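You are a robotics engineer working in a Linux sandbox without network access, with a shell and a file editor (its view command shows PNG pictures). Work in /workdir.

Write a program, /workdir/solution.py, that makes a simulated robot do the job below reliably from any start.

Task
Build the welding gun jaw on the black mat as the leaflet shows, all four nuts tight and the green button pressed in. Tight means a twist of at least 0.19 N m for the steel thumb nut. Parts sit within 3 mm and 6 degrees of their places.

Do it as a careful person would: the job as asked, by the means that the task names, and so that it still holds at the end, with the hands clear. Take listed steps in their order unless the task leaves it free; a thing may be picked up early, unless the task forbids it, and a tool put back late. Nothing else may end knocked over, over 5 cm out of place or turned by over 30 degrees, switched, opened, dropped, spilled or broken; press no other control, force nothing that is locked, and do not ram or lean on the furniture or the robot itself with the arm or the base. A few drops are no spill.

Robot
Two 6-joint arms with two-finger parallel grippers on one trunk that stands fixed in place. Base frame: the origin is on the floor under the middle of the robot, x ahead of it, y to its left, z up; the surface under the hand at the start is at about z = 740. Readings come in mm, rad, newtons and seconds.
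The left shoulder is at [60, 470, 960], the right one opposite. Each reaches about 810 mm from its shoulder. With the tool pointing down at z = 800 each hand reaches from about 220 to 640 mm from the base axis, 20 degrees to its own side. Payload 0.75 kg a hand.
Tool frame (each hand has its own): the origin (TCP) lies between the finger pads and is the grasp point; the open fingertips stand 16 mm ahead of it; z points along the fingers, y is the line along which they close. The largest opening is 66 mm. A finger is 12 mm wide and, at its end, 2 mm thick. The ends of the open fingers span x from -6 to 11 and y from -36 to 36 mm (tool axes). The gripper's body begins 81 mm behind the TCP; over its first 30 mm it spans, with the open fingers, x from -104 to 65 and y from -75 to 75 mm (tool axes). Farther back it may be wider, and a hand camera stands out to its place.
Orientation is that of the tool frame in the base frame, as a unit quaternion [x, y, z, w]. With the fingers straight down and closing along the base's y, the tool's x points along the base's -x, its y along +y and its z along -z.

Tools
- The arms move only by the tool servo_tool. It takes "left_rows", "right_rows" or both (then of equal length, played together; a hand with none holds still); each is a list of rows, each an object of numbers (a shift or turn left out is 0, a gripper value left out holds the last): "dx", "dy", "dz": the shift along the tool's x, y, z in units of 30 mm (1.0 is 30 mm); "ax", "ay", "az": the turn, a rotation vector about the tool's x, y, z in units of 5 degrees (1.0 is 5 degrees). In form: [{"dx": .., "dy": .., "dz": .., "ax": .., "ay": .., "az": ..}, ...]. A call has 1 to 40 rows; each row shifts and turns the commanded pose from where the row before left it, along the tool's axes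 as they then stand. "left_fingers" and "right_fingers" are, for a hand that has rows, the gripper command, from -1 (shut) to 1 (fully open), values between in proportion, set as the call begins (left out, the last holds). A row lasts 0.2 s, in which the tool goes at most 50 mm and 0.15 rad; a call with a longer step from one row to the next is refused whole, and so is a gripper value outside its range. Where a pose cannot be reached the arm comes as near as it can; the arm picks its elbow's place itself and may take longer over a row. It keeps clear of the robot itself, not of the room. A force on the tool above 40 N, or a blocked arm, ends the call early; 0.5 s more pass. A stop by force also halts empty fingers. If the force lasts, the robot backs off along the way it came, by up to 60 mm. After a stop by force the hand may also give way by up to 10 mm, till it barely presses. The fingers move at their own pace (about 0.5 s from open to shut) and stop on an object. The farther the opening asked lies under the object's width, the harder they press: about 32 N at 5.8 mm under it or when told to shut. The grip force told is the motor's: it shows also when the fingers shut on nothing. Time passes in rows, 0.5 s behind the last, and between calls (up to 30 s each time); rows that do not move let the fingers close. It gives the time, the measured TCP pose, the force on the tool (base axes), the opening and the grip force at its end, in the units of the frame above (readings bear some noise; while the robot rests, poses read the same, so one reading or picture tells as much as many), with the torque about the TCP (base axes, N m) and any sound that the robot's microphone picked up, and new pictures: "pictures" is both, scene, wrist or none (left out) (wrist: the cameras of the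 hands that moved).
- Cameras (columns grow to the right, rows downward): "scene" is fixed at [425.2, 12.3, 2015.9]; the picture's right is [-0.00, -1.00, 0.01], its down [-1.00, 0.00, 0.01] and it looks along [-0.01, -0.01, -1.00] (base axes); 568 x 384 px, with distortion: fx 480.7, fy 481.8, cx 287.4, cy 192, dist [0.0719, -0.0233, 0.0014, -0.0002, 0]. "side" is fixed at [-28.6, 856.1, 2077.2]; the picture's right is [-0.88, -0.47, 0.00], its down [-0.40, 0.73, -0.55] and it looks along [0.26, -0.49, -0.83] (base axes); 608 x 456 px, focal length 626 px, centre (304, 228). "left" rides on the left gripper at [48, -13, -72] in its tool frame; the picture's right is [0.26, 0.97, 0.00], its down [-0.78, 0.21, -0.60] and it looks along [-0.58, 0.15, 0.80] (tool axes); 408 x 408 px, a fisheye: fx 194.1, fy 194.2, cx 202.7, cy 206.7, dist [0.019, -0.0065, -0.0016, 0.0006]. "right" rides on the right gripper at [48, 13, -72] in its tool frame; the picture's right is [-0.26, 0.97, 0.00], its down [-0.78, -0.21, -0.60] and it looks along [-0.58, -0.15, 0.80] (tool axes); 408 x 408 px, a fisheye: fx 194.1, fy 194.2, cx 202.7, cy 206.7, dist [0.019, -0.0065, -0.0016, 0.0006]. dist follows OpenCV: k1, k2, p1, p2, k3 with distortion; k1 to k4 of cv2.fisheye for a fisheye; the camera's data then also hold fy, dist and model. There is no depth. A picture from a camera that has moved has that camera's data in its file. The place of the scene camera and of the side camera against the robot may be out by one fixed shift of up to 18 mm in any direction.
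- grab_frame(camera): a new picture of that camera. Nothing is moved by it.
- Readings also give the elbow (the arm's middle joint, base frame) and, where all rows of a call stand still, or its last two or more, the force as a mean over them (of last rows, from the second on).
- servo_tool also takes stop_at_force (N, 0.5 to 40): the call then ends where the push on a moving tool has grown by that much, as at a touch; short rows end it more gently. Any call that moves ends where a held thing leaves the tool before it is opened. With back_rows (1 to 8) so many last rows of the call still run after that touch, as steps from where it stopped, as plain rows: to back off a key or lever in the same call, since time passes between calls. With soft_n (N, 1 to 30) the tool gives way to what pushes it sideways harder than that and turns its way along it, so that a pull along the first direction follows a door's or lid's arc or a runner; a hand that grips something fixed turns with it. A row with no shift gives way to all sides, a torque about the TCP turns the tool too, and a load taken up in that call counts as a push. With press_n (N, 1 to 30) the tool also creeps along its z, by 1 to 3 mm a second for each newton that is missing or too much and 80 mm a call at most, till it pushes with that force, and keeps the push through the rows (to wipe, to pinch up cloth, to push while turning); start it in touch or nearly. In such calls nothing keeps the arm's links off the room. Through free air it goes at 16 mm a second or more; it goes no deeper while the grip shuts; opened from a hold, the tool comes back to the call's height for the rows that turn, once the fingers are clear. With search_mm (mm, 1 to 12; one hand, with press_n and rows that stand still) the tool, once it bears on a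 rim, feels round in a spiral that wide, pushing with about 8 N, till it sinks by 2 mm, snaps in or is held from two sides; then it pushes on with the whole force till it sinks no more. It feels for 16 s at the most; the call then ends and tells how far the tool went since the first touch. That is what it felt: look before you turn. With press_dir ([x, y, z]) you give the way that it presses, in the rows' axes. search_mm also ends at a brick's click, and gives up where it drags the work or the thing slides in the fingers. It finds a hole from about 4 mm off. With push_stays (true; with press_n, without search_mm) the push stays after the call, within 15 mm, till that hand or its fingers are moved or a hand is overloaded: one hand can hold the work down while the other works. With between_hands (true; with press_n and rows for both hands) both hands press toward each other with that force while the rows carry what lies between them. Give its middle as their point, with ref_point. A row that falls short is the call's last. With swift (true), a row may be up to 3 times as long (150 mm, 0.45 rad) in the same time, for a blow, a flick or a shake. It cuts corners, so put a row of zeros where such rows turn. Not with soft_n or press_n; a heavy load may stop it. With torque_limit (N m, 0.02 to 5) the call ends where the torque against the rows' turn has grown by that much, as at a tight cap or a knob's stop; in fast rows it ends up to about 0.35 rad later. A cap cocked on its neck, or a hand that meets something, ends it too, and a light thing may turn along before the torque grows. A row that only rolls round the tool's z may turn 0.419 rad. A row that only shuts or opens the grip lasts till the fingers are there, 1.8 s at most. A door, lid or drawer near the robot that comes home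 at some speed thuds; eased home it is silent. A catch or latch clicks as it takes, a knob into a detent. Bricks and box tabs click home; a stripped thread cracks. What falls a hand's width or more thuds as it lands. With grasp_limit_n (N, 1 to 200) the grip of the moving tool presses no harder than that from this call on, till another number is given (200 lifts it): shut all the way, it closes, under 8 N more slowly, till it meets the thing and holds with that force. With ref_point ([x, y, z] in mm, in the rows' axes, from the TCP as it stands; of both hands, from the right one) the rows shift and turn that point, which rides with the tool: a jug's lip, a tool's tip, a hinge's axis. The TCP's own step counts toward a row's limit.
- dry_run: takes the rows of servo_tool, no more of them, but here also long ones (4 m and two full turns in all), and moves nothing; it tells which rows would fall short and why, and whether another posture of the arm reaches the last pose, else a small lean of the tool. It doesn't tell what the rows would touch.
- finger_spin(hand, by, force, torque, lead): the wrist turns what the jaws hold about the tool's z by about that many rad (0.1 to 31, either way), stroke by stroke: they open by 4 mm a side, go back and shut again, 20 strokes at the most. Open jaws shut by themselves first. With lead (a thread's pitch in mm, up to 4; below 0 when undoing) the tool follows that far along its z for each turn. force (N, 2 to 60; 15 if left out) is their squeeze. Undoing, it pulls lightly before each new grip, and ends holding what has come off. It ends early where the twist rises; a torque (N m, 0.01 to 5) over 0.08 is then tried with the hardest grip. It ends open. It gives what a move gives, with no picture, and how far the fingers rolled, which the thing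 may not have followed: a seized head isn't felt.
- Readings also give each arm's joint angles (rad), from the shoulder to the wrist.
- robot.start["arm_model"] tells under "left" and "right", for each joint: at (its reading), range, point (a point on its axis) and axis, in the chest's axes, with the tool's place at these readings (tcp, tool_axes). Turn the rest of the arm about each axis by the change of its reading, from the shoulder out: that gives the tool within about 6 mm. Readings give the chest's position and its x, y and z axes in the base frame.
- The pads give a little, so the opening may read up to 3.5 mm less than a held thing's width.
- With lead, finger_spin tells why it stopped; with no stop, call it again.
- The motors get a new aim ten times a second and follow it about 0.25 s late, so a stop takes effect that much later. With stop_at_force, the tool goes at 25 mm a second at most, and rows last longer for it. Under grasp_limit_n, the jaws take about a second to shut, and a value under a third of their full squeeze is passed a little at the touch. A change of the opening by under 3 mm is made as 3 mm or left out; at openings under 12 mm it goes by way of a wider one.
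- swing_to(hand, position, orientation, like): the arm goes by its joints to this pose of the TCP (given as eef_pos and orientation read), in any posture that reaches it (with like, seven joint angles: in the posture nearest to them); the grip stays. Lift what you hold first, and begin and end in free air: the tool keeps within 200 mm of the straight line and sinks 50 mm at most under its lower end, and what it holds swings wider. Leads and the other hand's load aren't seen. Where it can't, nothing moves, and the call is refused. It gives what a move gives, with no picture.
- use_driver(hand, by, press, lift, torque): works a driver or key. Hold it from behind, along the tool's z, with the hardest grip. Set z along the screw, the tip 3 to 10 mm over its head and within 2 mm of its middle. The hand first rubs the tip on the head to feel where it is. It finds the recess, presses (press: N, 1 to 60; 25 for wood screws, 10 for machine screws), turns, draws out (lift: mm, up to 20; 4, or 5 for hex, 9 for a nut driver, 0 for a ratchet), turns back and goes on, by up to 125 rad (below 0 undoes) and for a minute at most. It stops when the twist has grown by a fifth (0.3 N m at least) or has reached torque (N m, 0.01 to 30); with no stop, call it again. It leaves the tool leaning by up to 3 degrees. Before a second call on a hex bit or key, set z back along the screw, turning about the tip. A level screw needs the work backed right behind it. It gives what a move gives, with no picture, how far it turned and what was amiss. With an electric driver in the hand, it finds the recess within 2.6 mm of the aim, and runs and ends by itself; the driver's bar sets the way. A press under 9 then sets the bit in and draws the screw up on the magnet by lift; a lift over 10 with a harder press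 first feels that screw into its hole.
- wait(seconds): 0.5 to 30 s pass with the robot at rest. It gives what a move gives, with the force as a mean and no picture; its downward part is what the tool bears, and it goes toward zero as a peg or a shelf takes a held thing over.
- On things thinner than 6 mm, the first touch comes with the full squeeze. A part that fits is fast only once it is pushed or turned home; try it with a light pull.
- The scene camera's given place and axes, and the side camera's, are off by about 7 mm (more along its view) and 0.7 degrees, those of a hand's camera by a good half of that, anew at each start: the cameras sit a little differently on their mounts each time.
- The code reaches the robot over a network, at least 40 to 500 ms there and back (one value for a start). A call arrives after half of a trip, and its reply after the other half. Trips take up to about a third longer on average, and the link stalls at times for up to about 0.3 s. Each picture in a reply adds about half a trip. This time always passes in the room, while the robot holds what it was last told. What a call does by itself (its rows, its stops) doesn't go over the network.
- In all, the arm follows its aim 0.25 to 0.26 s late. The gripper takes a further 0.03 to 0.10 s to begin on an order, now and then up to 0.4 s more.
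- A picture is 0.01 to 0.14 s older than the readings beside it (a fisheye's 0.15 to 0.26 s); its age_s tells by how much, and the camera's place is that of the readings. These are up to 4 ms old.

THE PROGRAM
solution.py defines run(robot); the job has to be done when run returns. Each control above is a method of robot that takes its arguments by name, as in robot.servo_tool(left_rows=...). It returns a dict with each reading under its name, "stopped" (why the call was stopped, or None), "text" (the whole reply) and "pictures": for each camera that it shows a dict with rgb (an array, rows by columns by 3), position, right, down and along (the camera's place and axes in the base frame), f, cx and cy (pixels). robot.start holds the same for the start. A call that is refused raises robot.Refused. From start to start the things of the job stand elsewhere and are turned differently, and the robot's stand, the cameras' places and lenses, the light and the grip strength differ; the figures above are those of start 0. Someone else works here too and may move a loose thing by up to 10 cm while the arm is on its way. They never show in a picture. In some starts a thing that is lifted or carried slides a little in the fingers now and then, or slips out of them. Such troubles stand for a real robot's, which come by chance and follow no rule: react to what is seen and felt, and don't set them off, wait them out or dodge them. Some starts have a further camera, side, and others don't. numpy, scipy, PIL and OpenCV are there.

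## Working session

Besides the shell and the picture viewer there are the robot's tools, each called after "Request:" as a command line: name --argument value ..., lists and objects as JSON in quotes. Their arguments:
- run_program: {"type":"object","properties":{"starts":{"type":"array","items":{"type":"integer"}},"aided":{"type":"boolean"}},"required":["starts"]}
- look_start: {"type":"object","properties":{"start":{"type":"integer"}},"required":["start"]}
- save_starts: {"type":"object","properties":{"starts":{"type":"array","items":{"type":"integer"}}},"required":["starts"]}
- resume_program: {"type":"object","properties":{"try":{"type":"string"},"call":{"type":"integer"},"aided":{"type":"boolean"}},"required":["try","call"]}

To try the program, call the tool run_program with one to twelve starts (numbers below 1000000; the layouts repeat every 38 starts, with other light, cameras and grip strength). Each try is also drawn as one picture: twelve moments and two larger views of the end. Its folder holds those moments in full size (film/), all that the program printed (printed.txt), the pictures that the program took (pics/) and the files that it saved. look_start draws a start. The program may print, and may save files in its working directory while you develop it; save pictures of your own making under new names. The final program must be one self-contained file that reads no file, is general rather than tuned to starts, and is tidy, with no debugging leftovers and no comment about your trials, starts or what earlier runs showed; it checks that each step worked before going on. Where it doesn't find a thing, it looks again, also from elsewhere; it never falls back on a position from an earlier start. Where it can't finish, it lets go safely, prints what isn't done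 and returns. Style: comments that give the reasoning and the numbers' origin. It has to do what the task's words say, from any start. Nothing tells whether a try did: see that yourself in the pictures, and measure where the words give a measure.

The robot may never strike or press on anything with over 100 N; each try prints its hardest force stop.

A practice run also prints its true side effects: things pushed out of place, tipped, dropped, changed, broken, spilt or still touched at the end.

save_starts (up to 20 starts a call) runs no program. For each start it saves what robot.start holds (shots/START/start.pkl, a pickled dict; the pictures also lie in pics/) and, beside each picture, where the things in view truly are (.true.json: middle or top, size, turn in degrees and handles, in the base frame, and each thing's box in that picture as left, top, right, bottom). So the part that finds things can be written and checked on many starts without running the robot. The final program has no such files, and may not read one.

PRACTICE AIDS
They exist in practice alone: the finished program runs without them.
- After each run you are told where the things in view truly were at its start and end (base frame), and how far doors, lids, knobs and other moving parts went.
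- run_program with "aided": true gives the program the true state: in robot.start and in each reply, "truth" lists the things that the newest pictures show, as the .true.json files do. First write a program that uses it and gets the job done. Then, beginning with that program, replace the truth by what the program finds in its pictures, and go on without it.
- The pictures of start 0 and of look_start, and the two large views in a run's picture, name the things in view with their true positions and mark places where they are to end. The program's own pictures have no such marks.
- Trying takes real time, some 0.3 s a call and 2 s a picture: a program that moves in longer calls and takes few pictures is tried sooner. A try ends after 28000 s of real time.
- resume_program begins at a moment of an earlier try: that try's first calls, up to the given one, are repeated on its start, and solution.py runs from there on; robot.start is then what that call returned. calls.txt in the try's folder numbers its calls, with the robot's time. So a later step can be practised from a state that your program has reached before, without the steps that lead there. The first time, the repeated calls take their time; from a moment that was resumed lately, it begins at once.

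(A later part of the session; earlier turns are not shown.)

```bash
cd /workdir; cat src/j_build.py
```

```text
# ----------------------------------------------------------------------------------------------
# Building: the leaflet's steps, and fitting a held part over its studs
# ----------------------------------------------------------------------------------------------
class Seat:
    """A part's place in the base plate's frame. gates: the heights at which a close fit begins on the way
    down. drop: how far the part may slide by itself, if the gripper has no room. tips: how it is
    expected to tip until the handle plate holds it down. on: the tipping seat that it lies on."""

    def __init__(self, kind, xy, z, gates, drop=0, tips=None, on=None, home=None):
        self.kind, self.T, self.gates, self.drop, self.tips, self.on, self.home = kind, flat_pose(*xy, z), gates, drop, tips, on, home
        self.thing, self.place, self.twist, self.done = None, None, 0, False

    @property
    def tipped(self):
        if self.on:
            return self.on.thing.local @ inverse(self.on.T)
        return np.eye(4) if self.tips is None else self.tips

    @property
    def steady(self):
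        return self.on is None and self.tips is None and self.kind not in (CYLINDER, PIN)


def tipping(edge, towards, degrees):
    """The motion of something that tips over an edge of what it lies on."""
    return pose(edge, rot(unit(np.cross(Z, towards)) * degrees * DEG)) @ pose(-np.array(edge))


def leaflet_steps():
    A, B, P, C = STUDS.values()
    between = np.add(A, B) / 2
    sleeves = 38.0  # the tops of the bush and the sleeves, 30 mm on the plate's 8
    # Both arms are heavier at their tubes, and tip as far as their holes' play or the mat lets them.
    straight = Seat(STRAIGHT, A, 14, [sleeves], 1, tipping((112.5, 0, 14), X, 4))
    hooked = Seat(HOOKED, P, 14, [sleeves], 1, tipping((142, 59, 14), (0.92, 0.38, 0), 6.5))
    return [Seat(BUSH, P, 8, [SHORT], 25), Seat(SLEEVE, A, 8, [LONG], 25), Seat(SLEEVE, B, 8, [LONG], 25),
            Seat(WHITE_WASHER, P, 8, [sleeves], 12), Seat(STRIP, between, 8, [sleeves], 5), straight, hooked,
            Seat(WHITE_WASHER, P, 32, [sleeves], 2, on=hooked), Seat(STRIP, between, 32, [sleeves], 2, on=straight),
            Seat(CYLINDER, C, 8, [SHORT], 1), Seat(SPACER, C, 20, [SHORT], 25), Seat(PIN, LEVER_HOLE, 14, [28, 20], 2),
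            Seat(TOP, A, 38, [LONG, SHORT], 1), Seat(BROWN_WASHER, A, 46, [LONG], 8), Seat(BROWN_WASHER, B, 46, [LONG], 8),
            # A nut sinks 3 mm before its thread begins, and is home 8 mm lower.
            *(Seat(NUT, stud, top - 3, [top + 1], 1, home=top - 11) for stud, top in ((A, LONG), (B, LONG), (P, SHORT), (C, SHORT))),
            Seat(BUTTON, BUTTON_HOLE, 43, [46], home=39)]


class Fitting:
    """Brings a held part down to its seat."""

    def __init__(self, builder, arm, seat, end):
        self.builder, self.arm, self.seat, self.end, self.base, self.thing = builder, arm, seat, end, builder.base, arm.held
        self.twin = inverse(builder.seat_stop(seat).T) @ end["part"]  # which of its look-alikes the part is held as
        self.gate = seat.gates[0]
        self.grip = self.thing.local

    @property
    def place(self):
        """Where the part belongs, in the base plate's frame. The rod's eye and the pin go where the lever truly is."""
        T, scene = self.seat.T, self.builder.scene
        lever = lambda: apply(scene.one(HOOKED).local, (0, 50, 6))
        if self.seat.kind is CYLINDER:
            T = T @ flat_pose(0, 0, 0, azimuth(lever() - T[:3, 3]))
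        if self.seat.kind is PIN:
            T = flat_pose(*(lever() if self.gate < 25 else apply(scene.one(CYLINDER).local, (125, 0, 20)))[:2], T[2, 3])
        return T @ self.twin

    @property
    def miss(self):
        return gap(self.place, inverse(self.base.T) @ self.thing.T)

    @property
    def height(self):
        """Of the part's lowest face, at the hole that is nearest to the fingers."""
        return self.seat.T[2, 3] + (apply(inverse(self.base.T) @ self.thing.T, self.key) - apply(self.place, self.key))[2]

    @property
    def key(self):
        return np.array({STRAIGHT: (95, 0, 0), TOP: (55, 45, 0)}.get(self.seat.kind, (0, 0, 0)), float)

    def target(self, height, aside=(0, 0), turn=0):
        """The tool's pose for the part at this height. If a touch has tilted it in the pads, the tool doesn't follow."""
        wanted = self.base.T @ shifted(self.place, np.r_[aside, height - self.seat.T[2, 3]]) @ flat_pose(0, 0, 0, turn)
        tool = wanted @ inverse(self.grip)
        tool = nudged(tool, gap(tool @ self.thing.local, wanted) * (0, 0, 0, 0, 0, not self.seat.kind.profile))
        return shifted(tool, apply(wanted, self.key) - apply(tool @ self.thing.local, self.key))

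    def look(self, touched=True):
        arm, thing, scene = self.arm, self.thing, self.builder.scene
        thing.loosen(about_middle(thing.kind, thing.local, thing.wobble(0.3, 0.7)))
        if touched:
            self.base.loosen(Builder.JOSTLED)
        view = self.builder.look(arm)
        for kind in {CYLINDER: (HOOKED,), PIN: (HOOKED, CYLINDER)}.get(thing.kind, ()):
            scene.one(kind).loosen(spread(0.2, (0.3, 0.3, 0.3 + 0.5 * touched)))
            self.builder.track(scene.one(kind), [view])
        scene.drop_views()
        if not touched:
            self.grip = thing.local

    def go(self, *heights, step=20.0, pace=8, touched=True):
        self.arm.follow(self.arm.line(*map(self.target, heights), step=step), pace, picture=True, free=not touched)
        self.look(touched)

    def wobble(self, height):
        """Rubs the part round on the rim in a spiral, turning it a little to and fro, so that it drops in."""
        turns = np.arange(14) * np.pi / 4
        circle = np.minimum(1 + turns / 2, 3)[:, None] * np.c_[np.cos(turns), np.sin(turns)]
        twists = np.sin(1.5 * turns) * (0.8 * DEG if self.seat.kind in (STRIP, STRAIGHT, TOP) else 0)
        poses = [self.target(height, aside, twist) for aside, twist in zip(circle, twists)] + [self.target(height)]
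        self.arm.follow([self.arm.tool.readings_for(T) for T in poses], picture=True, free=False)
        self.look()

    def approach(self):
        self.builder.travel(self.arm, self.target(self.gate + 4), picture=True)
        self.look(False)
        if self.gate < SHORT and self.seat.kind not in (PIN, BUTTON):
            self.go(LONG + 5, pace=12, touched=False)

    def enter(self, gate):
        """Gets the part past the rim at a gate."""
        self.gate = gate
        for attempt in range(8):
            self.go(*(gate + above for above in ((9, 3) if gate == self.seat.gates[0] else (2,))), touched=gate != self.seat.gates[0])
            depth = 8 if self.seat.on else 6  # the arm pushes with about 1.5 N for each mm that it falls short
            self.go(gate - depth, step=2, pace=3)
            if self.height > gate - 2.2:
                self.wobble(gate - depth + 1)
            if self.height <= gate - 2.2:
                return
        raise Trouble(f"the {self.seat.kind.name} does not go on")

    def lower(self):
        goal = self.seat.T[2, 3] + self.end["rise"]
        for attempt in range(4):
            if self.height < goal + 1.5:
                return
            self.wobble(max(self.height - 5, goal - 2)) if attempt % 2 else self.go(goal - 1, step=5, pace=6)


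class Screwing:
    """Runs a nut down its stud and tightens it, stroke by stroke.

    Where the arm cannot stand upright over the stud, the leaning hand swings round it on a cone.
    """
    PITCH, HEAD, OPENING = 1.25, 10.0, 36.0  # an M8 thread; the middle of the nut's head; 6 mm clear on each side
    STEP = 7.5 * DEG
    TIGHT, MOST = 0.19, 0.32  # N m: as the task asks; where a stroke ends, to spare the thread
    IDLE = 0.04  # the wrist's own friction, as it reads while a free nut is turned

    def __init__(self, builder, seat):
        self.builder, self.seat, self.nut, self.base = builder, seat, seat.thing, builder.base
        self.arm, self.grip, self.turns = self.longest_stroke()

    @property
    def foot(self):
        return self.nut.local[2, 3]

    def tool(self, turn, foot, grip=None):
        return self.base.T @ flat_pose(*self.seat.T[:2, 3], foot, turn) @ (self.grip if grip is None else grip)

    def longest_stroke(self):
        """The arm, the grip and the run of clockwise turns that have both reach and room all the way down."""
        ground = Ground([thing for thing in self.builder.scene.things if thing is not self.nut])
        turns, best = -self.STEP * np.arange(96), (0,)
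        # The first lean puts the wrist right over the stud. The tips stay 3 mm above the washer.
        for lean in (-PAD_X / (HAND + 11), *np.radians(np.r_[10:46:5, -10:-46:-5])):
            grip = pose(self.HEAD * Z, rot(Y * lean) @ DOWN) @ pose((-PAD_X, 0, 7 - TIP_Z))
            poses = np.array([[self.tool(turn, foot, grip) for turn in turns[:48]] for foot in (self.seat.home, LONG + 10)])
            for arm in self.builder.arms:
                slack, run = arm.tool.slack(poses).min(0), 0
                able = [s > 2 * DEG and ground.wants(arm, T, (24, self.OPENING))[1].max() < 1 for s, T in zip(slack, poses[0])]
                for k, ok in enumerate(able + able):
                    run = min(run + 1, 44) * ok
                    worth = (run - 1) * (1 - abs(lean)) * (1 + 0.02 * (arm is self.builder.busy))
                    if worth > best[0]:
                        best = (worth, arm, grip, turns[k + 1 - run:k + 1])
        if not best[0] or len(best[3]) < 5:
            raise Trouble("no hand can turn the nut")
        return best[1:]

    def look(self):
        self.base.loosen(Builder.JOSTLED)
        self.nut.loosen(spread((0.05, 0.05, 0.7), (0.2, 0.2, 0)))
        seen = self.builder.track(self.nut, [self.builder.look(self.arm, self.nut)])
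        self.builder.scene.drop_views()
        return seen

    def readings(self, turns, sink=0.0):
        """The joints' way through these turns, from where the shoulder and the elbow now are."""
        move = self.arm.by_wrist(self.tool(turns[0], self.foot), apply(self.base.T, (*self.seat.T[:2, 3], self.foot + self.HEAD)))
        return [self.arm.tool.readings_for(move @ self.tool(turn, self.foot - sink * (turns[0] - turn) / (2 * np.pi))) for turn in turns]

    def take_up(self, back):
        """Opens, goes back through some turns, and makes sure of the height."""
        arm = self.arm
        arm.follow([arm.q] * 3 + [arm.tool.readings_for(self.tool(turn, self.foot)) for turn in back], opening=self.OPENING, picture=True)
        if not self.look() and not self.look():
            raise Trouble("the nut has come off its stud")
        for _ in range(3):
            miss = gap(self.tool(back[-1], self.foot), arm.T)[:3]
            if -2 - min(self.foot - self.seat.home, 1) < miss[2] < 2 and norm(miss[:2]) < 4:
                break
            arm.follow(arm.line(self.tool(back[-1], self.foot)), 8)

    def stroke(self, turns, probes):
        """Shuts and turns, the last probes steps one by one. Gives the turns made, and the greatest twist felt after those steps."""
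        arm, path, twists = self.arm, self.readings(turns, self.PITCH), [0]
        split = max(len(path) - probes, 1)
        for part in [path[:1] * 3 + path[:split]] + [[q] for q in path[split:]]:
            reply = arm.follow(part, free=False, opening=0, torque_limit=self.MOST)
            twists.append(reply[arm.side + "_wrist_torque"][2] - self.IDLE)
            if reply["stopped"]:
                break
        return turns[:1 + np.argmin([norm(q - arm.q) for q in path])], max(twists)

    def tighten(self):
        """Turns the nut until it has borne the twist asked for in two strokes. Gives the greatest twist."""
        arm, twists, made = self.arm, [], None
        middle = self.turns[max(len(self.turns) // 2 - 7, 0):][:15]
        for _ in range(int(12 * 2 * np.pi / (self.turns[0] - self.turns[-1])) + 6):
            turns = middle if twists or self.seat.twist else self.turns
            if made is None:
                self.builder.travel(arm, self.tool(turns[0], self.foot), opening=self.OPENING, picture=True)
                self.look()
                made = turns[:1]
            self.take_up(np.linspace(made[-1], turns[0], int(abs(made[-1] - turns[0]) / self.STEP + 1.5)))
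            # The head has twelve flats; where the pads slip over them, the twist peaks once in four steps.
            made, twist = self.stroke(turns, 8 if turns is middle else 4 * (self.foot < self.seat.home + 3.5))
            self.nut.local = shifted(self.nut.local, Z * (made[-1] - made[0]) / (2 * np.pi) * self.PITCH * (turns is not middle))
            if self.foot < self.seat.home + 3.5 and (twists or twist > 0.6 * self.TIGHT):
                twists.append(twist)
            if sum(twist >= self.TIGHT for twist in twists) >= 2 or len(twists) >= 8:
                break
        arm.follow([arm.q] * 3 + arm.line(shifted(arm.T, 25 * Z)), 15, picture=True, opening=self.OPENING)
        if not twists:
            raise Trouble("the nut does not run down")
        return max(twists)


class Builder(Hands):
    JOSTLED = spread((0.8, 0.8, 0), (0, 0, 0.4))  # the base plate lies loose, and any touch may shift it

    def __init__(self, robot):
        super().__init__(robot)
        self.seats = leaflet_steps()
        self.found_at = None  # the base plate's pose on the mat at the start

    @property
    def base(self):
        return self.scene.one(BASE)

    def survey(self):
        scene = self.scene
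        for arm in self.arms:
            arm.swing(arm.tool.solve(self.home(arm)))
        for arm in self.arms:
            for T in self.stations(arm):
                q = arm.tool.readings_for(T)
                arm.follow(np.linspace(arm.q, q, int(abs(q - arm.q).max() / 0.12) + 2)[1:], picture=True, opening=OPEN)
                scene.take(arm, arm.reply["pictures"].pop(arm.side))
            arm.swing(arm.tool.solve(self.home(arm)))
            views = [view for view in scene.views if view.arm is arm]
            arm.wood = wood_colour(views)
            scene.calibrate(views[:2])
        if not scene.find_furniture():
            raise Trouble("the base plate was not found")
        # The mat lies under the plate and the leaflet stands behind it, also where they don't show well.
        x, y, yaw = scene.behind_mat()
        for kind, T in ((MAT, self.base.T @ pose((124.5, 49.5, -2.2))), (LEAFLET, flat_pose(x, y, TABLE, yaw))):
            if scene.lacking([kind]):
                scene.put(kind, T, RESTING).sure = False
        scene.find_small(Relief(scene.views))
        scene.drop_views()
        self.found_at = inverse(scene.one(MAT).T) @ self.base.T

    def seat_stop(self, seat, base=None):
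        lift = (LONG if seat.kind not in (PIN, BUTTON) else seat.gates[0]) + 6 - seat.T[2, 3]
        raised = apply(seat.tipped, seat.T[:3, 3])[2] - seat.T[2, 3] + 1 if seat.on and base is None else 0
        return Stop(seat.kind, (self.base.T if base is None else base) @ shifted(seat.T, raised * Z), lift, seat.drop, 1.5)

    def carry(self, thing, seat=None):
        """Takes a part one leg towards its seat, or (with no seat) out of the way; a part that hinders this goes first.

        Parts go by way of the bench where they have to be turned over or change hands.
        """
        self.examine(thing)
        planner = Planner(self.scene, self.arms, thing)
        goals = [self.seat_stop(seat)] if seat else planner.spots(thing.middle)
        riders = [] if thing.kind in SMALL else planner.riders(thing.T) + planner.riders(goals[0].T)
        if riders:
            return self.carry(riders[0])
        leg = planner.plan(goals)
        if seat and (not leg or leg["cost"] > 2.3):
            leg = planner.plan(goals, planner.spots((thing.middle + self.base.middle) / 2))
        if not leg:
            raise Trouble(f"there is no way to move the {thing.kind.name}")
        blockers = leg["start"]["blockers"] | leg["end"]["blockers"]
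        if blockers and seat:
            return self.carry(min(blockers, key=lambda other: norm(other.middle - thing.middle)))
        arm, last = leg["arm"], seat and leg["stop"] is goals[0]
        self.close_on(thing, leg)
        self.take_hold(arm, thing)
        arm.follow(arm.line(shifted(arm.T, 35 * Z)), 15, picture=True, free=False)
        self.glance(arm)
        onward = planner.plan([self.seat_stop(seat) if last else leg["stop"]], (), self.held_grip(arm), [arm])
        if not onward:
            self.set_aside(arm)
        elif last:
            self.fit(arm, seat, onward["end"])
        else:
            self.put_down(arm, onward["end"])

    def fit(self, arm, seat, end):
        fitting = Fitting(self, arm, seat, end)
        fitting.approach()
        for gate in seat.gates:
            fitting.enter(gate)
        fitting.lower()
        seat.place = seat.tipped @ fitting.place
        thing = self.let_go(arm, end["opening"], self.base)
        thing.reset(seat.place, about_middle(thing.kind, seat.place, thing.wobble((0.4, 0.4, 1.5), 1 if seat.steady else 1.5)), self.base)
        seat.thing, thing.built = thing, True
        self.base.loosen(4 * self.JOSTLED)
        arm.follow(arm.line(shifted(arm.T, 25 * Z)), 15, picture=True, free=False)

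    def check(self, seat):
        """Makes sure that a part that has been let go sits in its place; if not, it counts as loose again."""
        thing = seat.thing
        seen = self.track(thing, [self.look(self.busy, thing)]) or self.track(thing, self.look_round(thing), 0.4)
        self.scene.drop_views()
        off = apply(thing.local, thing.shape.middle) - apply(seat.place, thing.shape.middle)
        if seen and norm(off[:2]) < 4 and off[2] < 4:
            thing.sure = seat.steady
            return
        seat.thing, thing.built = None, False
        thing.hang_on(None)
        raise Trouble(f"the {seat.kind.name} does not sit right")

    def press(self, seat):
        """Pushes the button home with the shut fingertips."""
        button = seat.thing
        tips = [pose(Z * BUTTON.height, rot(Y * lean * DEG) @ DOWN) @ pose((-PAD_X, 0, -TIP_Z)) for lean in range(-45, 46, 3)]
        grips = dict(T=np.array(tips), width=np.zeros(len(tips)), cost=np.zeros(len(tips)))
        leg = Planner(self.scene, self.arms, button).plan([Stop(BUTTON, button.T, 15, 0, 1.5)], (), grips)
        if not leg:
            raise Trouble("no hand can press the button")
        arm, tool = leg["arm"], inverse(self.base.T) @ leg["end"]["tool"]
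        self.travel(arm, self.base.T @ tool, picture=True, opening=0)
        for above in (5, -2):
            self.glance(arm)
            arm.follow(arm.line(shifted(self.base.T @ tool, above * Z)), 6, picture=True, free=above > 0)
        self.glance(arm)
        for force in (10, 20, 30):
            arm.servo([{}] * 10, press_n=force, press_dir=list(map(float, -arm.T[2, :3])), pictures="wrist")
            self.glance(arm)
        arm.aim = None
        arm.follow(arm.line(shifted(arm.T, 25 * Z)), 15, picture=True, opening=OPEN, free=False)
        button.loosen(spread((0, 0, 2), 0))
        seen = self.track(button, [self.look(arm, button)])
        self.scene.drop_views()
        if not seen or button.local[2, 3] > seat.home + 1.5:
            raise Trouble("the button has not gone in")

    def work_at(self, seat):
        """Does the next thing that one step of the leaflet needs, and tells whether that was the last."""
        if not seat.thing:
            spare = [thing for thing in self.scene.all(seat.kind) if not thing.built]
            nearest = min(spare, key=lambda thing: norm(thing.middle - self.base.middle), default=None)
            self.carry(nearest or self.search(seat.kind), seat)
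            return False
        self.check(seat)
        if seat.kind is NUT:
            seat.twist = Screwing(self, seat).tighten()
        if seat.kind is BUTTON:
            self.press(seat)
        seat.done = True
        return True

    def workplace(self):
        """Where the base plate has to be for the hands to reach all seats: as it lies, if that will do."""
        large = [seat for seat in self.seats if seat.kind in (STRAIGHT, HOOKED, CYLINDER, TOP)]

        def efforts(base):
            stops = [self.seat_stop(seat, base) for seat in large]
            for stop, seat in zip(stops, large):
                stop.rate(self.arms, Planner.grips(seat.kind))
            return np.array([stop.best.min() for stop in stops])

        if efforts(self.base.T).max() < 1.4:
            return None
        ground = Ground([thing for thing in self.scene.things if thing is not self.base and not thing.built and thing.kind not in SMALL])
        loose = Ground([thing for thing in self.scene.all(*SMALL) if not thing.built])
        arms = np.vstack([apply(seat.T, seat.kind.shape.cloud[::4]) for seat in large[:2]])
        best = (np.inf, None)
        for x, y, turn in itertools.product(range(-45, 136, 15), (0, -15, -30, -45), (-12, 0, 12)):
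            T = self.base.T @ flat_pose(x + 60, y + 50, 0, turn * DEG) @ pose((-60, -50, 0))
            swept = np.vstack([apply(nudged(self.base.T, share * gap(self.base.T, T)), BASE.shape.cloud[::4]) for share in (0.25, 0.5, 0.75, 1)])
            if max(ground.under(np.vstack([swept, apply(T, arms)]), 7).max(), loose.under(swept, 5).max()) < TABLE + 4:
                # Each mm that the plate hangs over the mat's edge (25 mm off at the left and the front) counts extra.
                cost = efforts(T).sum() + 0.003 * np.hypot(x, y) + 0.01 * (abs(turn) + max(-x - 25, 0) + max(-y - 25, 0))
                best = min(best, (cost, T), key=lambda entry: entry[0])
        return best[1]

    def slide(self, handle, goal):
        """Draws the base plate towards a pose on the mat by a part that sits on it. Tells whether it is there already."""
        base, mat = self.base, self.scene.one(MAT)
        miss = lambda: norm((apply(mat.T @ goal, BASE.shape.cloud) - base.cloud)[:, :2]).max()
        if miss() < 2:
            return True
        leg = Planner(self.scene, self.arms, handle).plan([Stop(handle.kind, mat.T @ goal @ handle.local, 10, 80)])
        if not leg:
            raise Trouble("no hand can slide the base plate")
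        arm = leg["arm"]
        self.close_on(handle, leg)
        try:
            base.hang_on(arm.tool)
            wanted = arm.T
            for _ in range(5):
                # The plate's friction keeps the soft arm behind its aim, so each round adds what still lacks.
                way = mat.T @ goal @ inverse(base.T)
                wanted = nudged(wanted, gap(arm.T, way @ arm.T) * (1, 1, 0, 0, 0, 1))
                arm.follow(arm.line(wanted), 10, picture=True, free=False)
                base.loosen(spread(1.5, 1))
                self.glance(arm)
                if miss() < 1:
                    break
            arm.follow([arm.q], free=False)
        finally:
            base.hang_on(None)
            base.reset(flat_pose(*base.T[:2, 3], (mat.T @ goal)[2, 3], heading(base.T)), RESTING + 4 * self.JOSTLED)
        arm.servo([{}] * 3, opening=leg["start"]["opening"])
        arm.follow(arm.line(shifted(arm.T, 25 * Z)), 15, picture=True, free=False)
        self.glance(arm)
        return False

    def build(self):
        for seat in self.seats:
            # The first strip is the first part by which a hand can both draw and turn the plate.
            if seat is self.seats[5] and not seat.thing and (place := self.workplace()) is not None:
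                self.persist(self.slide, self.seats[4].thing, inverse(self.scene.one(MAT).T) @ place)
            if not seat.done:
                self.persist(self.work_at, seat)
        self.persist(self.slide, self.scene.one(TOP), self.found_at)
```

```bash
cd /workdir; cat src/i_hands.py src/h_planner.py
```

```text
# ----------------------------------------------------------------------------------------------
# Looking, travelling, picking up and putting down
# ----------------------------------------------------------------------------------------------
def leaning(lean, towards, looks):
    """The tool pointing down with its camera looking along azimuth looks, then leaned towards an azimuth."""
    return rot(np.array([np.sin(towards), -np.cos(towards), 0]) * lean) @ rot(Z * looks) @ DOWN


def azimuth(v):
    return np.arctan2(v[1], v[0])


class Hands:
    def __init__(self, robot):
        self.scene = Finder()
        self.arms = [Arm(robot, self.scene, side) for side in ("left", "right")]
        self.busy = None  # the arm that is over the bench; the other one is parked
        self.lost = []  # (kind, last place) of the parts that have gone astray
        self.upset = False  # a step has been broken off, and the hand is wherever that happened

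    def ground(self, arm):
        return Ground([thing for thing in self.scene.things if thing is not arm.held])

    def home(self, arm):
        return pose((330, 640 * arm.sign, 1000), DOWN)

    def park(self):
        if self.busy:
            arm, self.busy = self.busy, None
            arm.follow(self.ground(arm).route(arm, self.home(arm)), opening=OPEN)
            arm.swing(arm.q)

    def travel(self, arm, T, ground=None, **options):
        """Goes to T, or as near above it as is safe."""
        if self.busy is not arm:
            self.park()
        self.busy, ground = arm, ground or self.ground(arm)
        T = arm.within_reach(shifted(T, Z * max(ground.rise(arm, T), 0)))
        return arm.follow(ground.route(arm, T), 32 if arm.held else 45, **options)

    def look(self, arm, unsure=None):
        """Learns from the picture of the arm's last move, or from a new one."""
        if arm.side not in (arm.reply.get("pictures") or {}):
            arm.follow([], picture=True)
        view = self.scene.take(arm, arm.reply["pictures"].pop(arm.side))
        view.steadied = self.scene.steady(view, (arm.held, unsure))
        if arm.held and not self.track(arm.held, [view]):
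            # It may have slid along the pads, or swung between them.
            pivot = carry(arm.held.local[:3, 3] - (PAD_X, 0, TIP_Z - 5))
            self.track(arm.held, [view], 0.6, pivot @ spread((4, 0.3, 4), (0.5, 10, 0.5)) @ pivot.T)
        return view

    def glance(self, arm, unsure=None):
        view = self.look(arm, unsure)
        self.scene.drop_views()
        return view

    def track(self, thing, views, least=0.45, doubt=None):
        """Fits one thing to pictures, with more doubt if it isn't where it should be. Gives the share of lines found."""
        doubt = about_middle(thing.kind, thing.local, thing.wobble(2.5, 4)) if doubt is None else doubt
        for extra, needed in ((0 * doubt, 0.7), (doubt, least)):
            thing.loosen(extra)
            match = self.scene.fit(views, [thing], least=3)
            if match and match.share() > needed:
                match.keep()
                return match.share()
            thing.loosen(-extra)
        return 0

    def viewpoint(self, arm, place, turn, back=45, height=60):
        """A pose from which the camera sees a place at a slant between the open fingers, turned so far from the arm's line."""
        towards = azimuth(arm.radial(place))
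        lean = np.arcsin(np.clip((norm((place - arm.tool.shoulder)[:2]) - back - 550) / HAND, 0, 0.55))
        way = np.array([np.cos(towards + turn), np.sin(towards + turn), 0])
        position = place + height * Z - back * way
        position[0] = max(position[0], 270)
        return pose(position, leaning(lean, towards, towards + turn))

    def nearest_arm(self, place):
        """The busy arm if it reaches well enough."""
        return min(self.arms, key=lambda arm: max(norm((place - arm.tool.shoulder)[:2]), 640) + 10 * (arm is not self.busy) + 0.01 * norm(place - arm.tool.shoulder))

    def look_round(self, thing):
        """Takes views of a thing from two sides."""
        arm = self.nearest_arm(thing.middle)
        thing.sure, ground = False, self.ground(arm)
        self.scene.drop_views()
        for turn in (35 * DEG, -35 * DEG)[::1 if arm.q[5] < 0 else -1]:
            self.travel(arm, self.viewpoint(arm, thing.middle, turn, 45, 60 if thing.kind in SMALL else 100), ground, picture=True, opening=OPEN)
            self.look(arm)
        return self.scene.views

    def examine(self, thing):
        """Makes sure of what a loose thing is and how it lies."""
        views = self.look_round(thing)
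        found = self.scene.confirm(thing) if thing.kind in SMALL else self.track(thing, views, 0.55)
        self.scene.drop_views()
        if not found:
            raise self.lose(thing)
        thing.sure = True

    def stations(self, arm, again=False):
        """Rows of views that cover the bench: some looking ahead, and one back towards the robot.

        A second round stands between the places of the first and also looks farther out.
        """
        ys = np.array((620, 480, 340, 200, 60) if arm.sign > 0 else (-400, -240, -80)) - 70 * again
        rows = ((410, 0, 28), (520, 22, 28), (600, 35, 20), (350, 0, None)) if again else ((370, 0, 28), (540, 22, 28), (330, 0, None))
        for row, (x, lean, turn) in enumerate(rows):
            for i, y in enumerate(ys[::(-1) ** row]):
                towards = azimuth(arm.radial(np.array([x, y, 0])))
                looks = (-1) ** (i + again) * turn * DEG if turn else towards - arm.sign * (150 - 45 * (i % 2)) * DEG
                yield arm.within_reach(pose((x, y, 885), leaning(lean * DEG, towards, looks)))

    def search(self, kind, near=None):
        """Looks for a lacking part: round where it last was, then all over the bench, then closely at all that is unexplained."""
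        scene, known = self.scene, len(self.scene.all(kind))
        rounds = [[(arm, T) for arm in self.arms for T in self.stations(arm, True)]]
        if near is not None:
            arm = self.nearest_arm(near)
            places = [near + rot(Z * azimuth(arm.radial(near))) @ (x, y, 0) for x, y in ((-70, -65), (-70, 65), (0, 0), (50, 65), (50, -65))]
            rounds.insert(0, [(arm, self.viewpoint(arm, place, turn * DEG, 30, 125)) for place, turn in zip(places, (25, -25, 0, -35, 35))])
        for stations in rounds:
            scene.drop_views()
            ground = Ground(scene.things)
            for arm, T in stations:
                self.travel(arm, T, ground, picture=True, opening=OPEN)
                self.look(arm)
            relief = Relief(scene.views)
            scene.find_small(relief) if kind in SMALL else scene.find_large(kind, relief, scene.views)
            scene.drop_views()
            if len(scene.all(kind)) > known:
                return scene.all(kind)[-1]
        for place in scene.unknown[:12] if kind in SMALL else ():
            thing = scene.put(kind, kind.resting(np.eye(3), *place[:2], place[2] - 8), scene.LOOSE)
            try:
                self.examine(thing)
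                return thing
            except Trouble:
                if thing in scene.things:
                    scene.forget(thing)
                    raise
                self.lost.pop()
        raise Trouble(f"the {kind.name} was not found")

    def lose(self, thing):
        self.scene.drop_views()
        self.scene.forget(thing)
        self.lost.append((thing.kind, np.r_[thing.middle[:2], TABLE + 15]))
        return Trouble(f"the {thing.kind.name} is not where it was")

    def close_on(self, thing, leg):
        """Closes the fingers on a thing as a leg of a plan says."""
        arm, start = leg["arm"], leg["start"]
        grip = inverse(leg["seen at"]) @ start["tool"]
        self.travel(arm, thing.T @ grip, picture=True, opening=start["opening"])
        seen = self.track(thing, [self.look(arm, thing)], 0.5)
        self.scene.drop_views()
        if not seen or norm(thing.T[:3, 3] - leg["seen at"][:3, 3]) > 8:
            raise Trouble(f"the {thing.kind.name} has moved")
        arm.follow(arm.line(shifted(thing.T @ grip, 8 * Z), thing.T @ grip), 12, picture=True, free=False)
        self.glance(arm)
        miss = gap(arm.T, thing.T @ grip)[:3] @ arm.T[:3, :3]
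        if (abs(miss) > (1.5, 2.5, 1.0)).any():
            arm.follow(arm.line(thing.T @ grip), 12, free=False)
        arm.servo([{}] * 3, opening=0)
        if not -3.5 < arm.width - leg["width"] < 2.5:
            trouble = Trouble(f"the fingers shut to {arm.width:.0f} mm on the {thing.kind.name}")
            arm.servo([{}] * 2, opening=start["opening"])
            raise trouble

    def take_hold(self, arm, thing):
        """The pads have centred the thing and squared it to themselves; the rest of its pose stays as seen."""
        arm.held, arm.held_width, arm.tool.payload, thing.sure = thing, arm.width, thing.kind.mass, False
        thing.hang_on(arm.tool)
        thing.loosen(about_middle(thing.kind, thing.local, spread((0.5, 3, 0.5), (3, 1, 3))))
        R, point = thing.local[:3, :3], np.array([PAD_X, 0, TIP_Z - 5])
        if thing.kind.profile:
            centre = thing.local[:3, 3] + R[:, 2] * (R[:, 2] @ (point - thing.local[:3, 3]))
            square = [R[:, 2]]
        else:
            centre = min((apply(thing.local, pinch) for pinch, _ in thing.kind.grips), key=lambda pinch: norm(pinch - point))
            square = sorted(R.T, key=lambda axis: abs(axis[1]))[:2]
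        J = np.zeros((1 + len(square), len(self.scene.P)))
        J[:, thing.slot] = [carry(centre - thing.local[:3, 3])[1]] + [np.r_[0, 0, 0, np.cross(axis, Y)] for axis in square]
        self.scene.observe(J, -np.r_[centre[1], np.array(square)[:, 1]], np.r_[0.3, [0.7 * DEG] * len(square)])

    def held_grip(self, arm):
        """The grip as it has turned out, in the form that the planner takes."""
        thing = arm.held
        if thing.kind.profile:
            side = thing.local[1, :3]
            thing.local = thing.local @ flat_pose(0, 0, 0, np.arctan2(-side[0], side[1]))
        return dict(T=inverse(thing.local)[None], width=np.array([arm.width + 1]), cost=np.zeros(1))

    def let_go(self, arm, opening, parent=None):
        thing, arm.held, arm.tool.payload = arm.held, None, 0.0
        thing.hang_on(parent)
        arm.servo([{}] * 3, opening=opening)
        arm.droop[:] = 0
        return thing

    def put_down(self, arm, end):
        thing = arm.held
        target = lambda: end["part"] @ inverse(thing.local)
        self.travel(arm, target(), picture=True)
        self.glance(arm)
        arm.follow(arm.line(shifted(target(), (6 + end["rise"]) * Z), shifted(target(), (end["rise"] - 0.5) * Z)), 10, free=False)
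        self.let_go(arm, end["opening"])
        thing.reset(end["part"], about_middle(thing.kind, end["part"], RESTING + spread((2, 2, 0.5), (0, 0, 3))))
        arm.follow(arm.line(shifted(arm.T, 25 * Z)), 15, free=False)

    def set_aside(self, arm):
        """Lays the held part on a free spot of the bench, or failing that on what is right below it."""
        thing, planner = arm.held, Planner(self.scene, self.arms, arm.held)
        leg = planner.plan(planner.spots(thing.middle), (), self.held_grip(arm), [arm])
        room = (thing.cloud[:, 2] - planner.ground.under(thing.cloud, 0)).min()
        self.put_down(arm, leg["end"] if leg else dict(part=shifted(thing.T, -room * Z), rise=0, opening=arm.width + 10))

    def recover(self):
        """After a mishap: gets the busy hand up and empty."""
        arm = self.busy
        self.scene.drop_views()
        if arm is None:
            return
        arm.servo([{}] * 2)
        if arm.emptied:
            self.lose(self.let_go(arm, OPEN / 2))
        elif not arm.held:
            arm.servo([{}] * 3, opening=arm.width + 8)
        arm.follow(arm.line(shifted(arm.T, max(self.ground(arm).rise(arm, arm.T), 5) * Z)), 15, picture=True, free=False)
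        self.glance(arm)
        if arm.held:
            self.set_aside(arm)

    def persist(self, step, *arguments, patience=8):
        """Repeats a step until it says that it is done, clearing up after each mishap."""
        mishaps = []
        for _ in range(3 * patience):
            try:
                if self.upset:
                    self.recover()
                self.upset = False
                while self.lost:
                    self.search(*self.lost.pop())
                if step(*arguments):
                    return
            except Trouble as trouble:
                self.upset = True
                mishaps.append(str(trouble))
                if len(mishaps) >= patience:
                    break
        raise Trouble("; ".join(dict.fromkeys(mishaps)) or "the step came to no end")


# ----------------------------------------------------------------------------------------------
# Planning: where the gripper has room, how to hold a part, and how to get it from here to there
# ----------------------------------------------------------------------------------------------
def draw_heights(heights, corner, shape, T):
    """Raises a map of 1 mm cells to the upper side of a shape."""
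    for piece in shape.pieces:
        if piece.planes is not None:
            cloud = apply(T, np.vstack([piece.skin[:, :3], piece.creases[:, :3], getattr(piece, "corners", piece.skin[:, :3])]))
            low, high = (np.clip(np.rint(end[:2] - corner).astype(int) + pad, 0, heights.shape) for end, pad in ((cloud.min(0), -5), (cloud.max(0), 6)))
            x, y = np.ogrid[low[0]:high[0], low[1]:high[1]]
            top, bottom = np.inf, -np.inf
            for plane in piece.planes:
                n = T[:3, :3] @ plane[:3]
                level = (plane[3] + n @ T[:3, 3] - n[0] * (x + corner[0]) - n[1] * (y + corner[1])) / (n[2] if abs(n[2]) > 1e-4 else 1e-4)
                top, bottom = (np.minimum(top, level), bottom) if n[2] > -1e-4 else (top, np.maximum(bottom, level))
            cells = heights[low[0]:high[0], low[1]:high[1]]
            np.maximum(cells, np.where(top > bottom, top, 0), out=cells)


class Ground:
    """The height of everything on the bench. Hands come and go straight up and down, so this is all that they can meet."""
    CORNER, SIZE = np.array([100.0, -750]), (850, 1550)

    def __init__(self, things):
        self.heights = np.full(self.SIZE, TABLE, np.float32)
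        for shape, T in [(PLATFORM, np.eye(4))] + [(thing.shape, thing.T) for thing in things]:
            draw_heights(self.heights, self.CORNER, shape, T)
        self.grown = {0: self.heights}

    @classmethod
    def cells(cls, points):
        return np.clip(np.rint(points[:, :2] - cls.CORNER).astype(np.int32), 0, np.int32(cls.SIZE) - 1)

    def under(self, points, margin):
        """The greatest height within margin (mm) of each point."""
        if margin not in self.grown:
            self.grown[margin] = cv2.dilate(self.heights, cv2.getStructuringElement(cv2.MORPH_ELLIPSE if margin < 9 else cv2.MORPH_RECT, (2 * margin + 1,) * 2))
        return self.grown[margin][tuple(self.cells(points).T)]

    def wants(self, arm, T, openings):
        """The gripper's points at T, and how much higher each would have to be to clear the ground."""
        blade = FINGERS[1].cloud[FINGERS[1].cloud[:, 2] > -25]
        blades = apply(T, np.vstack([(blade + Y * opening / 2) * (1, side, 1) for opening in openings for side in (1, -1)]))
        rest = np.vstack([apply(U, shape.cloud) for shape, U in arm.pieces(max(openings))])
        rest = apply(T, rest[rest[:, 2] <= -25])
        # The blades are placed by sight to a millimetre or two; the rest of the gripper is known less well.
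        return np.vstack([blades, rest]), np.r_[self.under(blades, 2) + 0.8 - blades[:, 2], self.under(rest, 7) + 5 - rest[:, 2]]

    def rise(self, arm, T):
        """How much higher than T the hand, with what it holds, has to be to travel safely."""
        points = [apply(U, shape.cloud[::3]) for shape, U in arm.pieces(OPEN) + arm.pieces(OPEN / 3)[:2]]
        points += [apply(arm.held.local, arm.held.shape.cloud[::2])] if arm.held else []
        points = apply(T, np.vstack(points))
        return (self.under(points, 13) + 18 - points[:, 2]).max()

    def route(self, arm, T):
        """Joint readings that take the hand up, across by its joints, and down to T."""
        lifts = np.maximum([self.rise(arm, U) for U in (arm.T, T)], 0.0)
        for _ in range(12):
            ends = [arm.within_reach(shifted(U, Z * lift)) for U, lift in zip((arm.T, T), lifts)]
            first, last = (arm.tool.readings_for(end) for end in ends)
            shares = np.linspace(0, 1, int((abs(last - first) * (2, 2, 2, 1, 1, 1)).max() / 0.125) + 2)
            across = first + shares[:, None] * (last - first)
            wanted = max(self.rise(arm, arm.tool.truly(q)) for q in across)
            if wanted < 3:
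                down = [arm.tool.readings_for(arm.within_reach(shifted(T, Z * lift))) for lift in np.linspace(lifts[1], 0, int(lifts[1] / 25) + 2)]
                return arm.line(ends[0], step=25) + list(across[1:]) + down[1:]
            heights = np.array([end[2, 3] for end in ends])
            lifts += np.maximum(heights.min() + min(wanted, 40) + 3 - heights, 0)
        raise Trouble("no way is clear for the hand")


def grips_of(kind):
    """Every way to hold a kind of thing: the tool's pose in the thing's frame, the width, and a cost."""
    pinches = kind.grips
    if kind.profile:
        z0, z1, width = max(kind.profile, key=lambda step: step[2])
        pinches = [((0, 0, z), width) for z in ((z1 - 8, (z0 + z1) / 2) if z1 - z0 > 15 else ((z0 + z1) / 2,))]
    found = []
    for rank, (point, width) in enumerate(pinches):
        for lean in np.arange(-180, 180, 7.5) if kind.profile else np.arange(-52.5, 53, 7.5):
            for turn in (0,) if kind.profile else (0, np.pi):
                for depth in (9, 6.5, 4, 2):  # how far the fingertips reach past the point
                    T = pose(point, rot(Y * lean * DEG) @ DOWN @ rot(Z * turn)) @ pose((-PAD_X, 0, depth - TIP_Z))
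                    hand = np.vstack([FINGERS[s].cloud[::2] + s * Y * (width / 2 + 2) for s in (1, -1)])
                    if kind.profile or not kind.shape.sunk(apply(T, hand), -1.2).any():
                        found.append((T, width, 0.06 * rank + 0.25 * (1 - depth / 9) ** 2))
    return dict(zip(("T", "width", "cost"), map(np.array, zip(*found))))


def look_alikes(kind, T):
    """The poses in which a thing takes up the same room as at T, including any flipped over."""
    if not kind.profile:
        return np.array([T, T @ flat_pose(0, 0, 0, np.pi)] if kind.two_faced else [T])
    axis = T[:3, 2]
    if abs(axis[2]) < 0.95:  # a lying part is taken with the fingers level
        side = unit(np.cross(Z, axis))
        T, turns = pose(T[:3, 3], np.c_[np.cross(side, axis), side, axis]), (0, 180)
    else:
        turns = range(0, 360, 15)
    flips = [np.eye(4), pose(Z * kind.height, rot(Y * np.pi))][:1 + kind.two_faced]
    return np.array([T @ flip @ flat_pose(0, 0, 0, turn * DEG) for flip in flips for turn in turns])


class Stop:
    """One pose of a part on its way, with the cost of each grip there.

    lift: how far the part has to move straight up or down here. drop: how far above it may be let go.
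    fussy: the cost of leaning the tool by 45 degrees.
    """

    def __init__(self, kind, T, lift=30, drop=0, fussy=0.25, cost=0.0):
        self.T, self.poses, self.lift, self.drop, self.fussy, self.cost = T, look_alikes(kind, T), lift, drop, fussy, cost

    def rate(self, arms, grips, grace=0):
        """Costs by arm, grip and look-alike, from the joints' ranges alone; grace (mm and degrees) eases the limits."""
        self.arms, self.grips, self.grace, self.checked = arms, grips, grace, {}
        self.tools = self.poses @ grips["T"][:, None]
        lifted = self.tools + np.outer(np.r_[Z * self.lift, 0], (0, 0, 0, 1))
        lean = np.arccos(np.clip(-self.tools[..., 2, 2], -1, 1))
        costs = []
        for arm in arms:
            slack = np.minimum(arm.tool.slack(self.tools), arm.tool.slack(lifted))
            cost = self.cost + self.fussy * (lean / (45 * DEG)) ** 2 + 0.3 * np.exp(-np.maximum(slack, 0) / (7 * DEG))
            cost += 0.02 * abs(arm.tool.solve(self.tools)[..., 5])
            costs.append(np.where((slack > (1.5 - grace) * DEG) & (lean < (56 + 2 * grace) * DEG), cost, np.inf))
        self.costs = np.array(costs)
        self.best = self.costs.min(-1)

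    def check(self, a, g, judge):
        """Finds the best look-alike for which arm a with grip g truly has room."""
        if (a, g) in self.checked:
            return False
        best = (np.inf, None)
        for k in np.argsort(self.costs[a, g]):
            if self.costs[a, g, k] >= best[0]:
                break
            extra, choice = judge(self.arms[a], self.tools[g, k], self.grips["width"][g], self.drop + self.grace)
            if self.costs[a, g, k] + extra < best[0]:
                best = (self.costs[a, g, k] + extra, dict(choice, tool=self.tools[g, k], part=self.poses[k]))
        self.best[a, g], self.checked[a, g] = best
        return True


class Planner:
    """Plans for one part in the scene as it now is."""
    GRIPS = {}

    def __init__(self, scene, arms, thing):
        self.scene, self.arms, self.thing, self.kind = scene, arms, thing, thing.kind
        others = [other for other in scene.things if other is not thing]
        self.loose = [other for other in others if other.kind in SMALL and not other.built]
        self.ground, self.fixed = Ground(others), Ground([other for other in others if other not in self.loose])

    @classmethod
    def grips(cls, kind):
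        if kind not in cls.GRIPS:
            cls.GRIPS[kind] = grips_of(kind)
        return cls.GRIPS[kind]

    def judge(self, arm, T, width, drop):
        """The cost of the gripper's surroundings at T, with the opening, the rise and the small parts to clear away first."""
        best = (np.inf, {})
        for cost, opening in ((0, min(width + 16, OPEN)), (0.15, width + 7)):
            if self.fixed.wants(arm, T, (width, opening))[1].max() <= drop:
                points, wanted = self.ground.wants(arm, T, (width, opening))
                hits = points[wanted > drop, :2]
                blockers = {min(self.loose, key=lambda other: norm(other.middle[:2] - hit) - other.shape.radius) for hit in hits[::1 + len(hits) // 8]}
                rise = float(np.clip(wanted.max(), 0, drop))
                cost += 1.5 * len(blockers) + 0.025 * rise
                if cost < best[0]:
                    best = (cost, dict(opening=opening, rise=rise, blockers=blockers))
                if best[0] < 0.15:
                    break
        return best

    def riders(self, T):
        """The loose small parts that are on, in or under the way of this part at pose T."""
        heights = np.zeros(Ground.SIZE, np.float32)
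        draw_heights(heights, Ground.CORNER, self.kind.shape, T)
        cloud = apply(T, self.kind.shape.cloud)
        found = []
        for other in self.loose:
            covered = heights[tuple(Ground.cells(other.cloud).T)] > 0
            beneath = cloud[norm(cloud[:, :2] - other.middle[:2]) < other.shape.radius + 3, 2].min(initial=np.inf)
            if covered.mean() > 0.1 and other.cloud[:, 2].max() > beneath - 2:
                found.append(other)
        return found

    def spots(self, near):
        """Stops on bare wood not far from near: for each way to lie, the best for each arm and for a change of arms."""
        kind, free = self.kind, np.zeros(Ground.SIZE, np.uint8)
        cv2.fillConvexPoly(free, np.rint(self.scene.bench[:, 1::-1] - Ground.CORNER[::-1]).astype(np.int32), 1)
        free &= self.ground.heights < TABLE + 0.5
        for place in self.scene.unknown:
            cv2.circle(free, tuple(map(int, place[1::-1] - Ground.CORNER[::-1])), 12, 0, -1)
        room = cv2.distanceTransform(free, cv2.DIST_L2, 5)
        cells = np.argwhere(room[::10, ::10] > 26) * 10
        places = cells + Ground.CORNER
        reach = np.array([norm(places - arm.tool.shoulder[:2]) for arm in self.arms])
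        awkward = np.maximum(reach - 540, 0) + 2 * np.maximum(340 - reach, 0) + np.maximum(290 - places[:, 0], 0)
        roomy = np.minimum(room[tuple(cells.T)], 75) - 0.08 * norm(places - near[:2])
        stops = []
        for R in kind.rests[:1] if kind is CYLINDER else kind.rests:
            upright = kind.profile and abs(R[2, 2]) > 0.99
            for yaw in (0,) if upright else np.arange(0, 180 if kind.two_faced else 360, 22.5) * DEG:
                T = kind.resting(rot(Z * yaw) @ R, 0, 0, TABLE)
                T = shifted(T, -apply(T, kind.grips[0][0] if kind.grips else kind.shape.middle) * (1, 1, 0))
                outline = apply(T, kind.shape.cloud[::1 + len(kind.shape.cloud) // 120])[:, :2]
                clear = room[tuple(Ground.cells((places[:, None] + outline).reshape(-1, 2)).T)].reshape(len(places), -1).min(1)
                worth = np.where(clear > 12, roomy + np.minimum(clear, 30), -np.inf)
                for best in {np.argmax(worth - cost) for cost in (*awkward, awkward.max(0))}:
                    if clear[best] > 12:
                        stops.append(Stop(kind, shifted(T, np.r_[places[best], 0]), drop=4, cost=0.002 * (105 - worth[best])))
        return stops

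    def plan(self, goals, between=(), grips=None, arms=None):
        """The first leg (arm, grip, start, end, cost of all legs) of the cheapest way to one of goals, or None.

        Only the stops on the way that looks cheapest are checked for room, until one holds.
        """
        held, arms, grips = grips is not None, arms or self.arms, grips or self.grips(self.kind)
        stops = [Stop(self.kind, self.thing.T)] + list(goals) + list(between)
        for stop in stops:
            stop.rate(arms, grips, 4 * held)  # a grip never turns out quite as planned, and has to be lived with
        if held:
            stops[0].best[:], stops[0].checked = 0, dict.fromkeys(np.ndindex(stops[0].best.shape), {})
        while True:
            table = np.array([stop.best.ravel() for stop in stops])
            spent, ways = np.r_[0, np.full(len(stops) - 1, np.inf)], [[] for _ in stops]
            for _ in range(4):
                sources = (spent[:, None] + table).argmin(0)
                totals = (spent[:, None] + table).min(0) + np.tile(grips["cost"], len(arms)) + 1 + table
                better = [(k, totals[k].argmin()) for k in range(1, len(stops)) if totals[k].min() < spent[k] - 1e-9]
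                for k, total, way in [(k, totals[k, c], ways[sources[c]] + [(sources[c], k, *divmod(c, len(grips["cost"])))]) for k, c in better]:
                    spent[k], ways[k] = total, way
            goal = 1 + spent[1:1 + len(goals)].argmin() if goals else 0
            if not ways[goal]:
                return None
            if not any(stops[k].check(a, g, self.judge) for *ends, a, g in ways[goal] for k in ends):
                _, end, a, g = ways[goal][0]
                return {"arm": arms[a], "width": grips["width"][g], "seen at": stops[0].T, "start": stops[0].checked[a, g],
                        "stop": stops[end], "end": stops[end].checked[a, g], "cost": spent[goal]}
```

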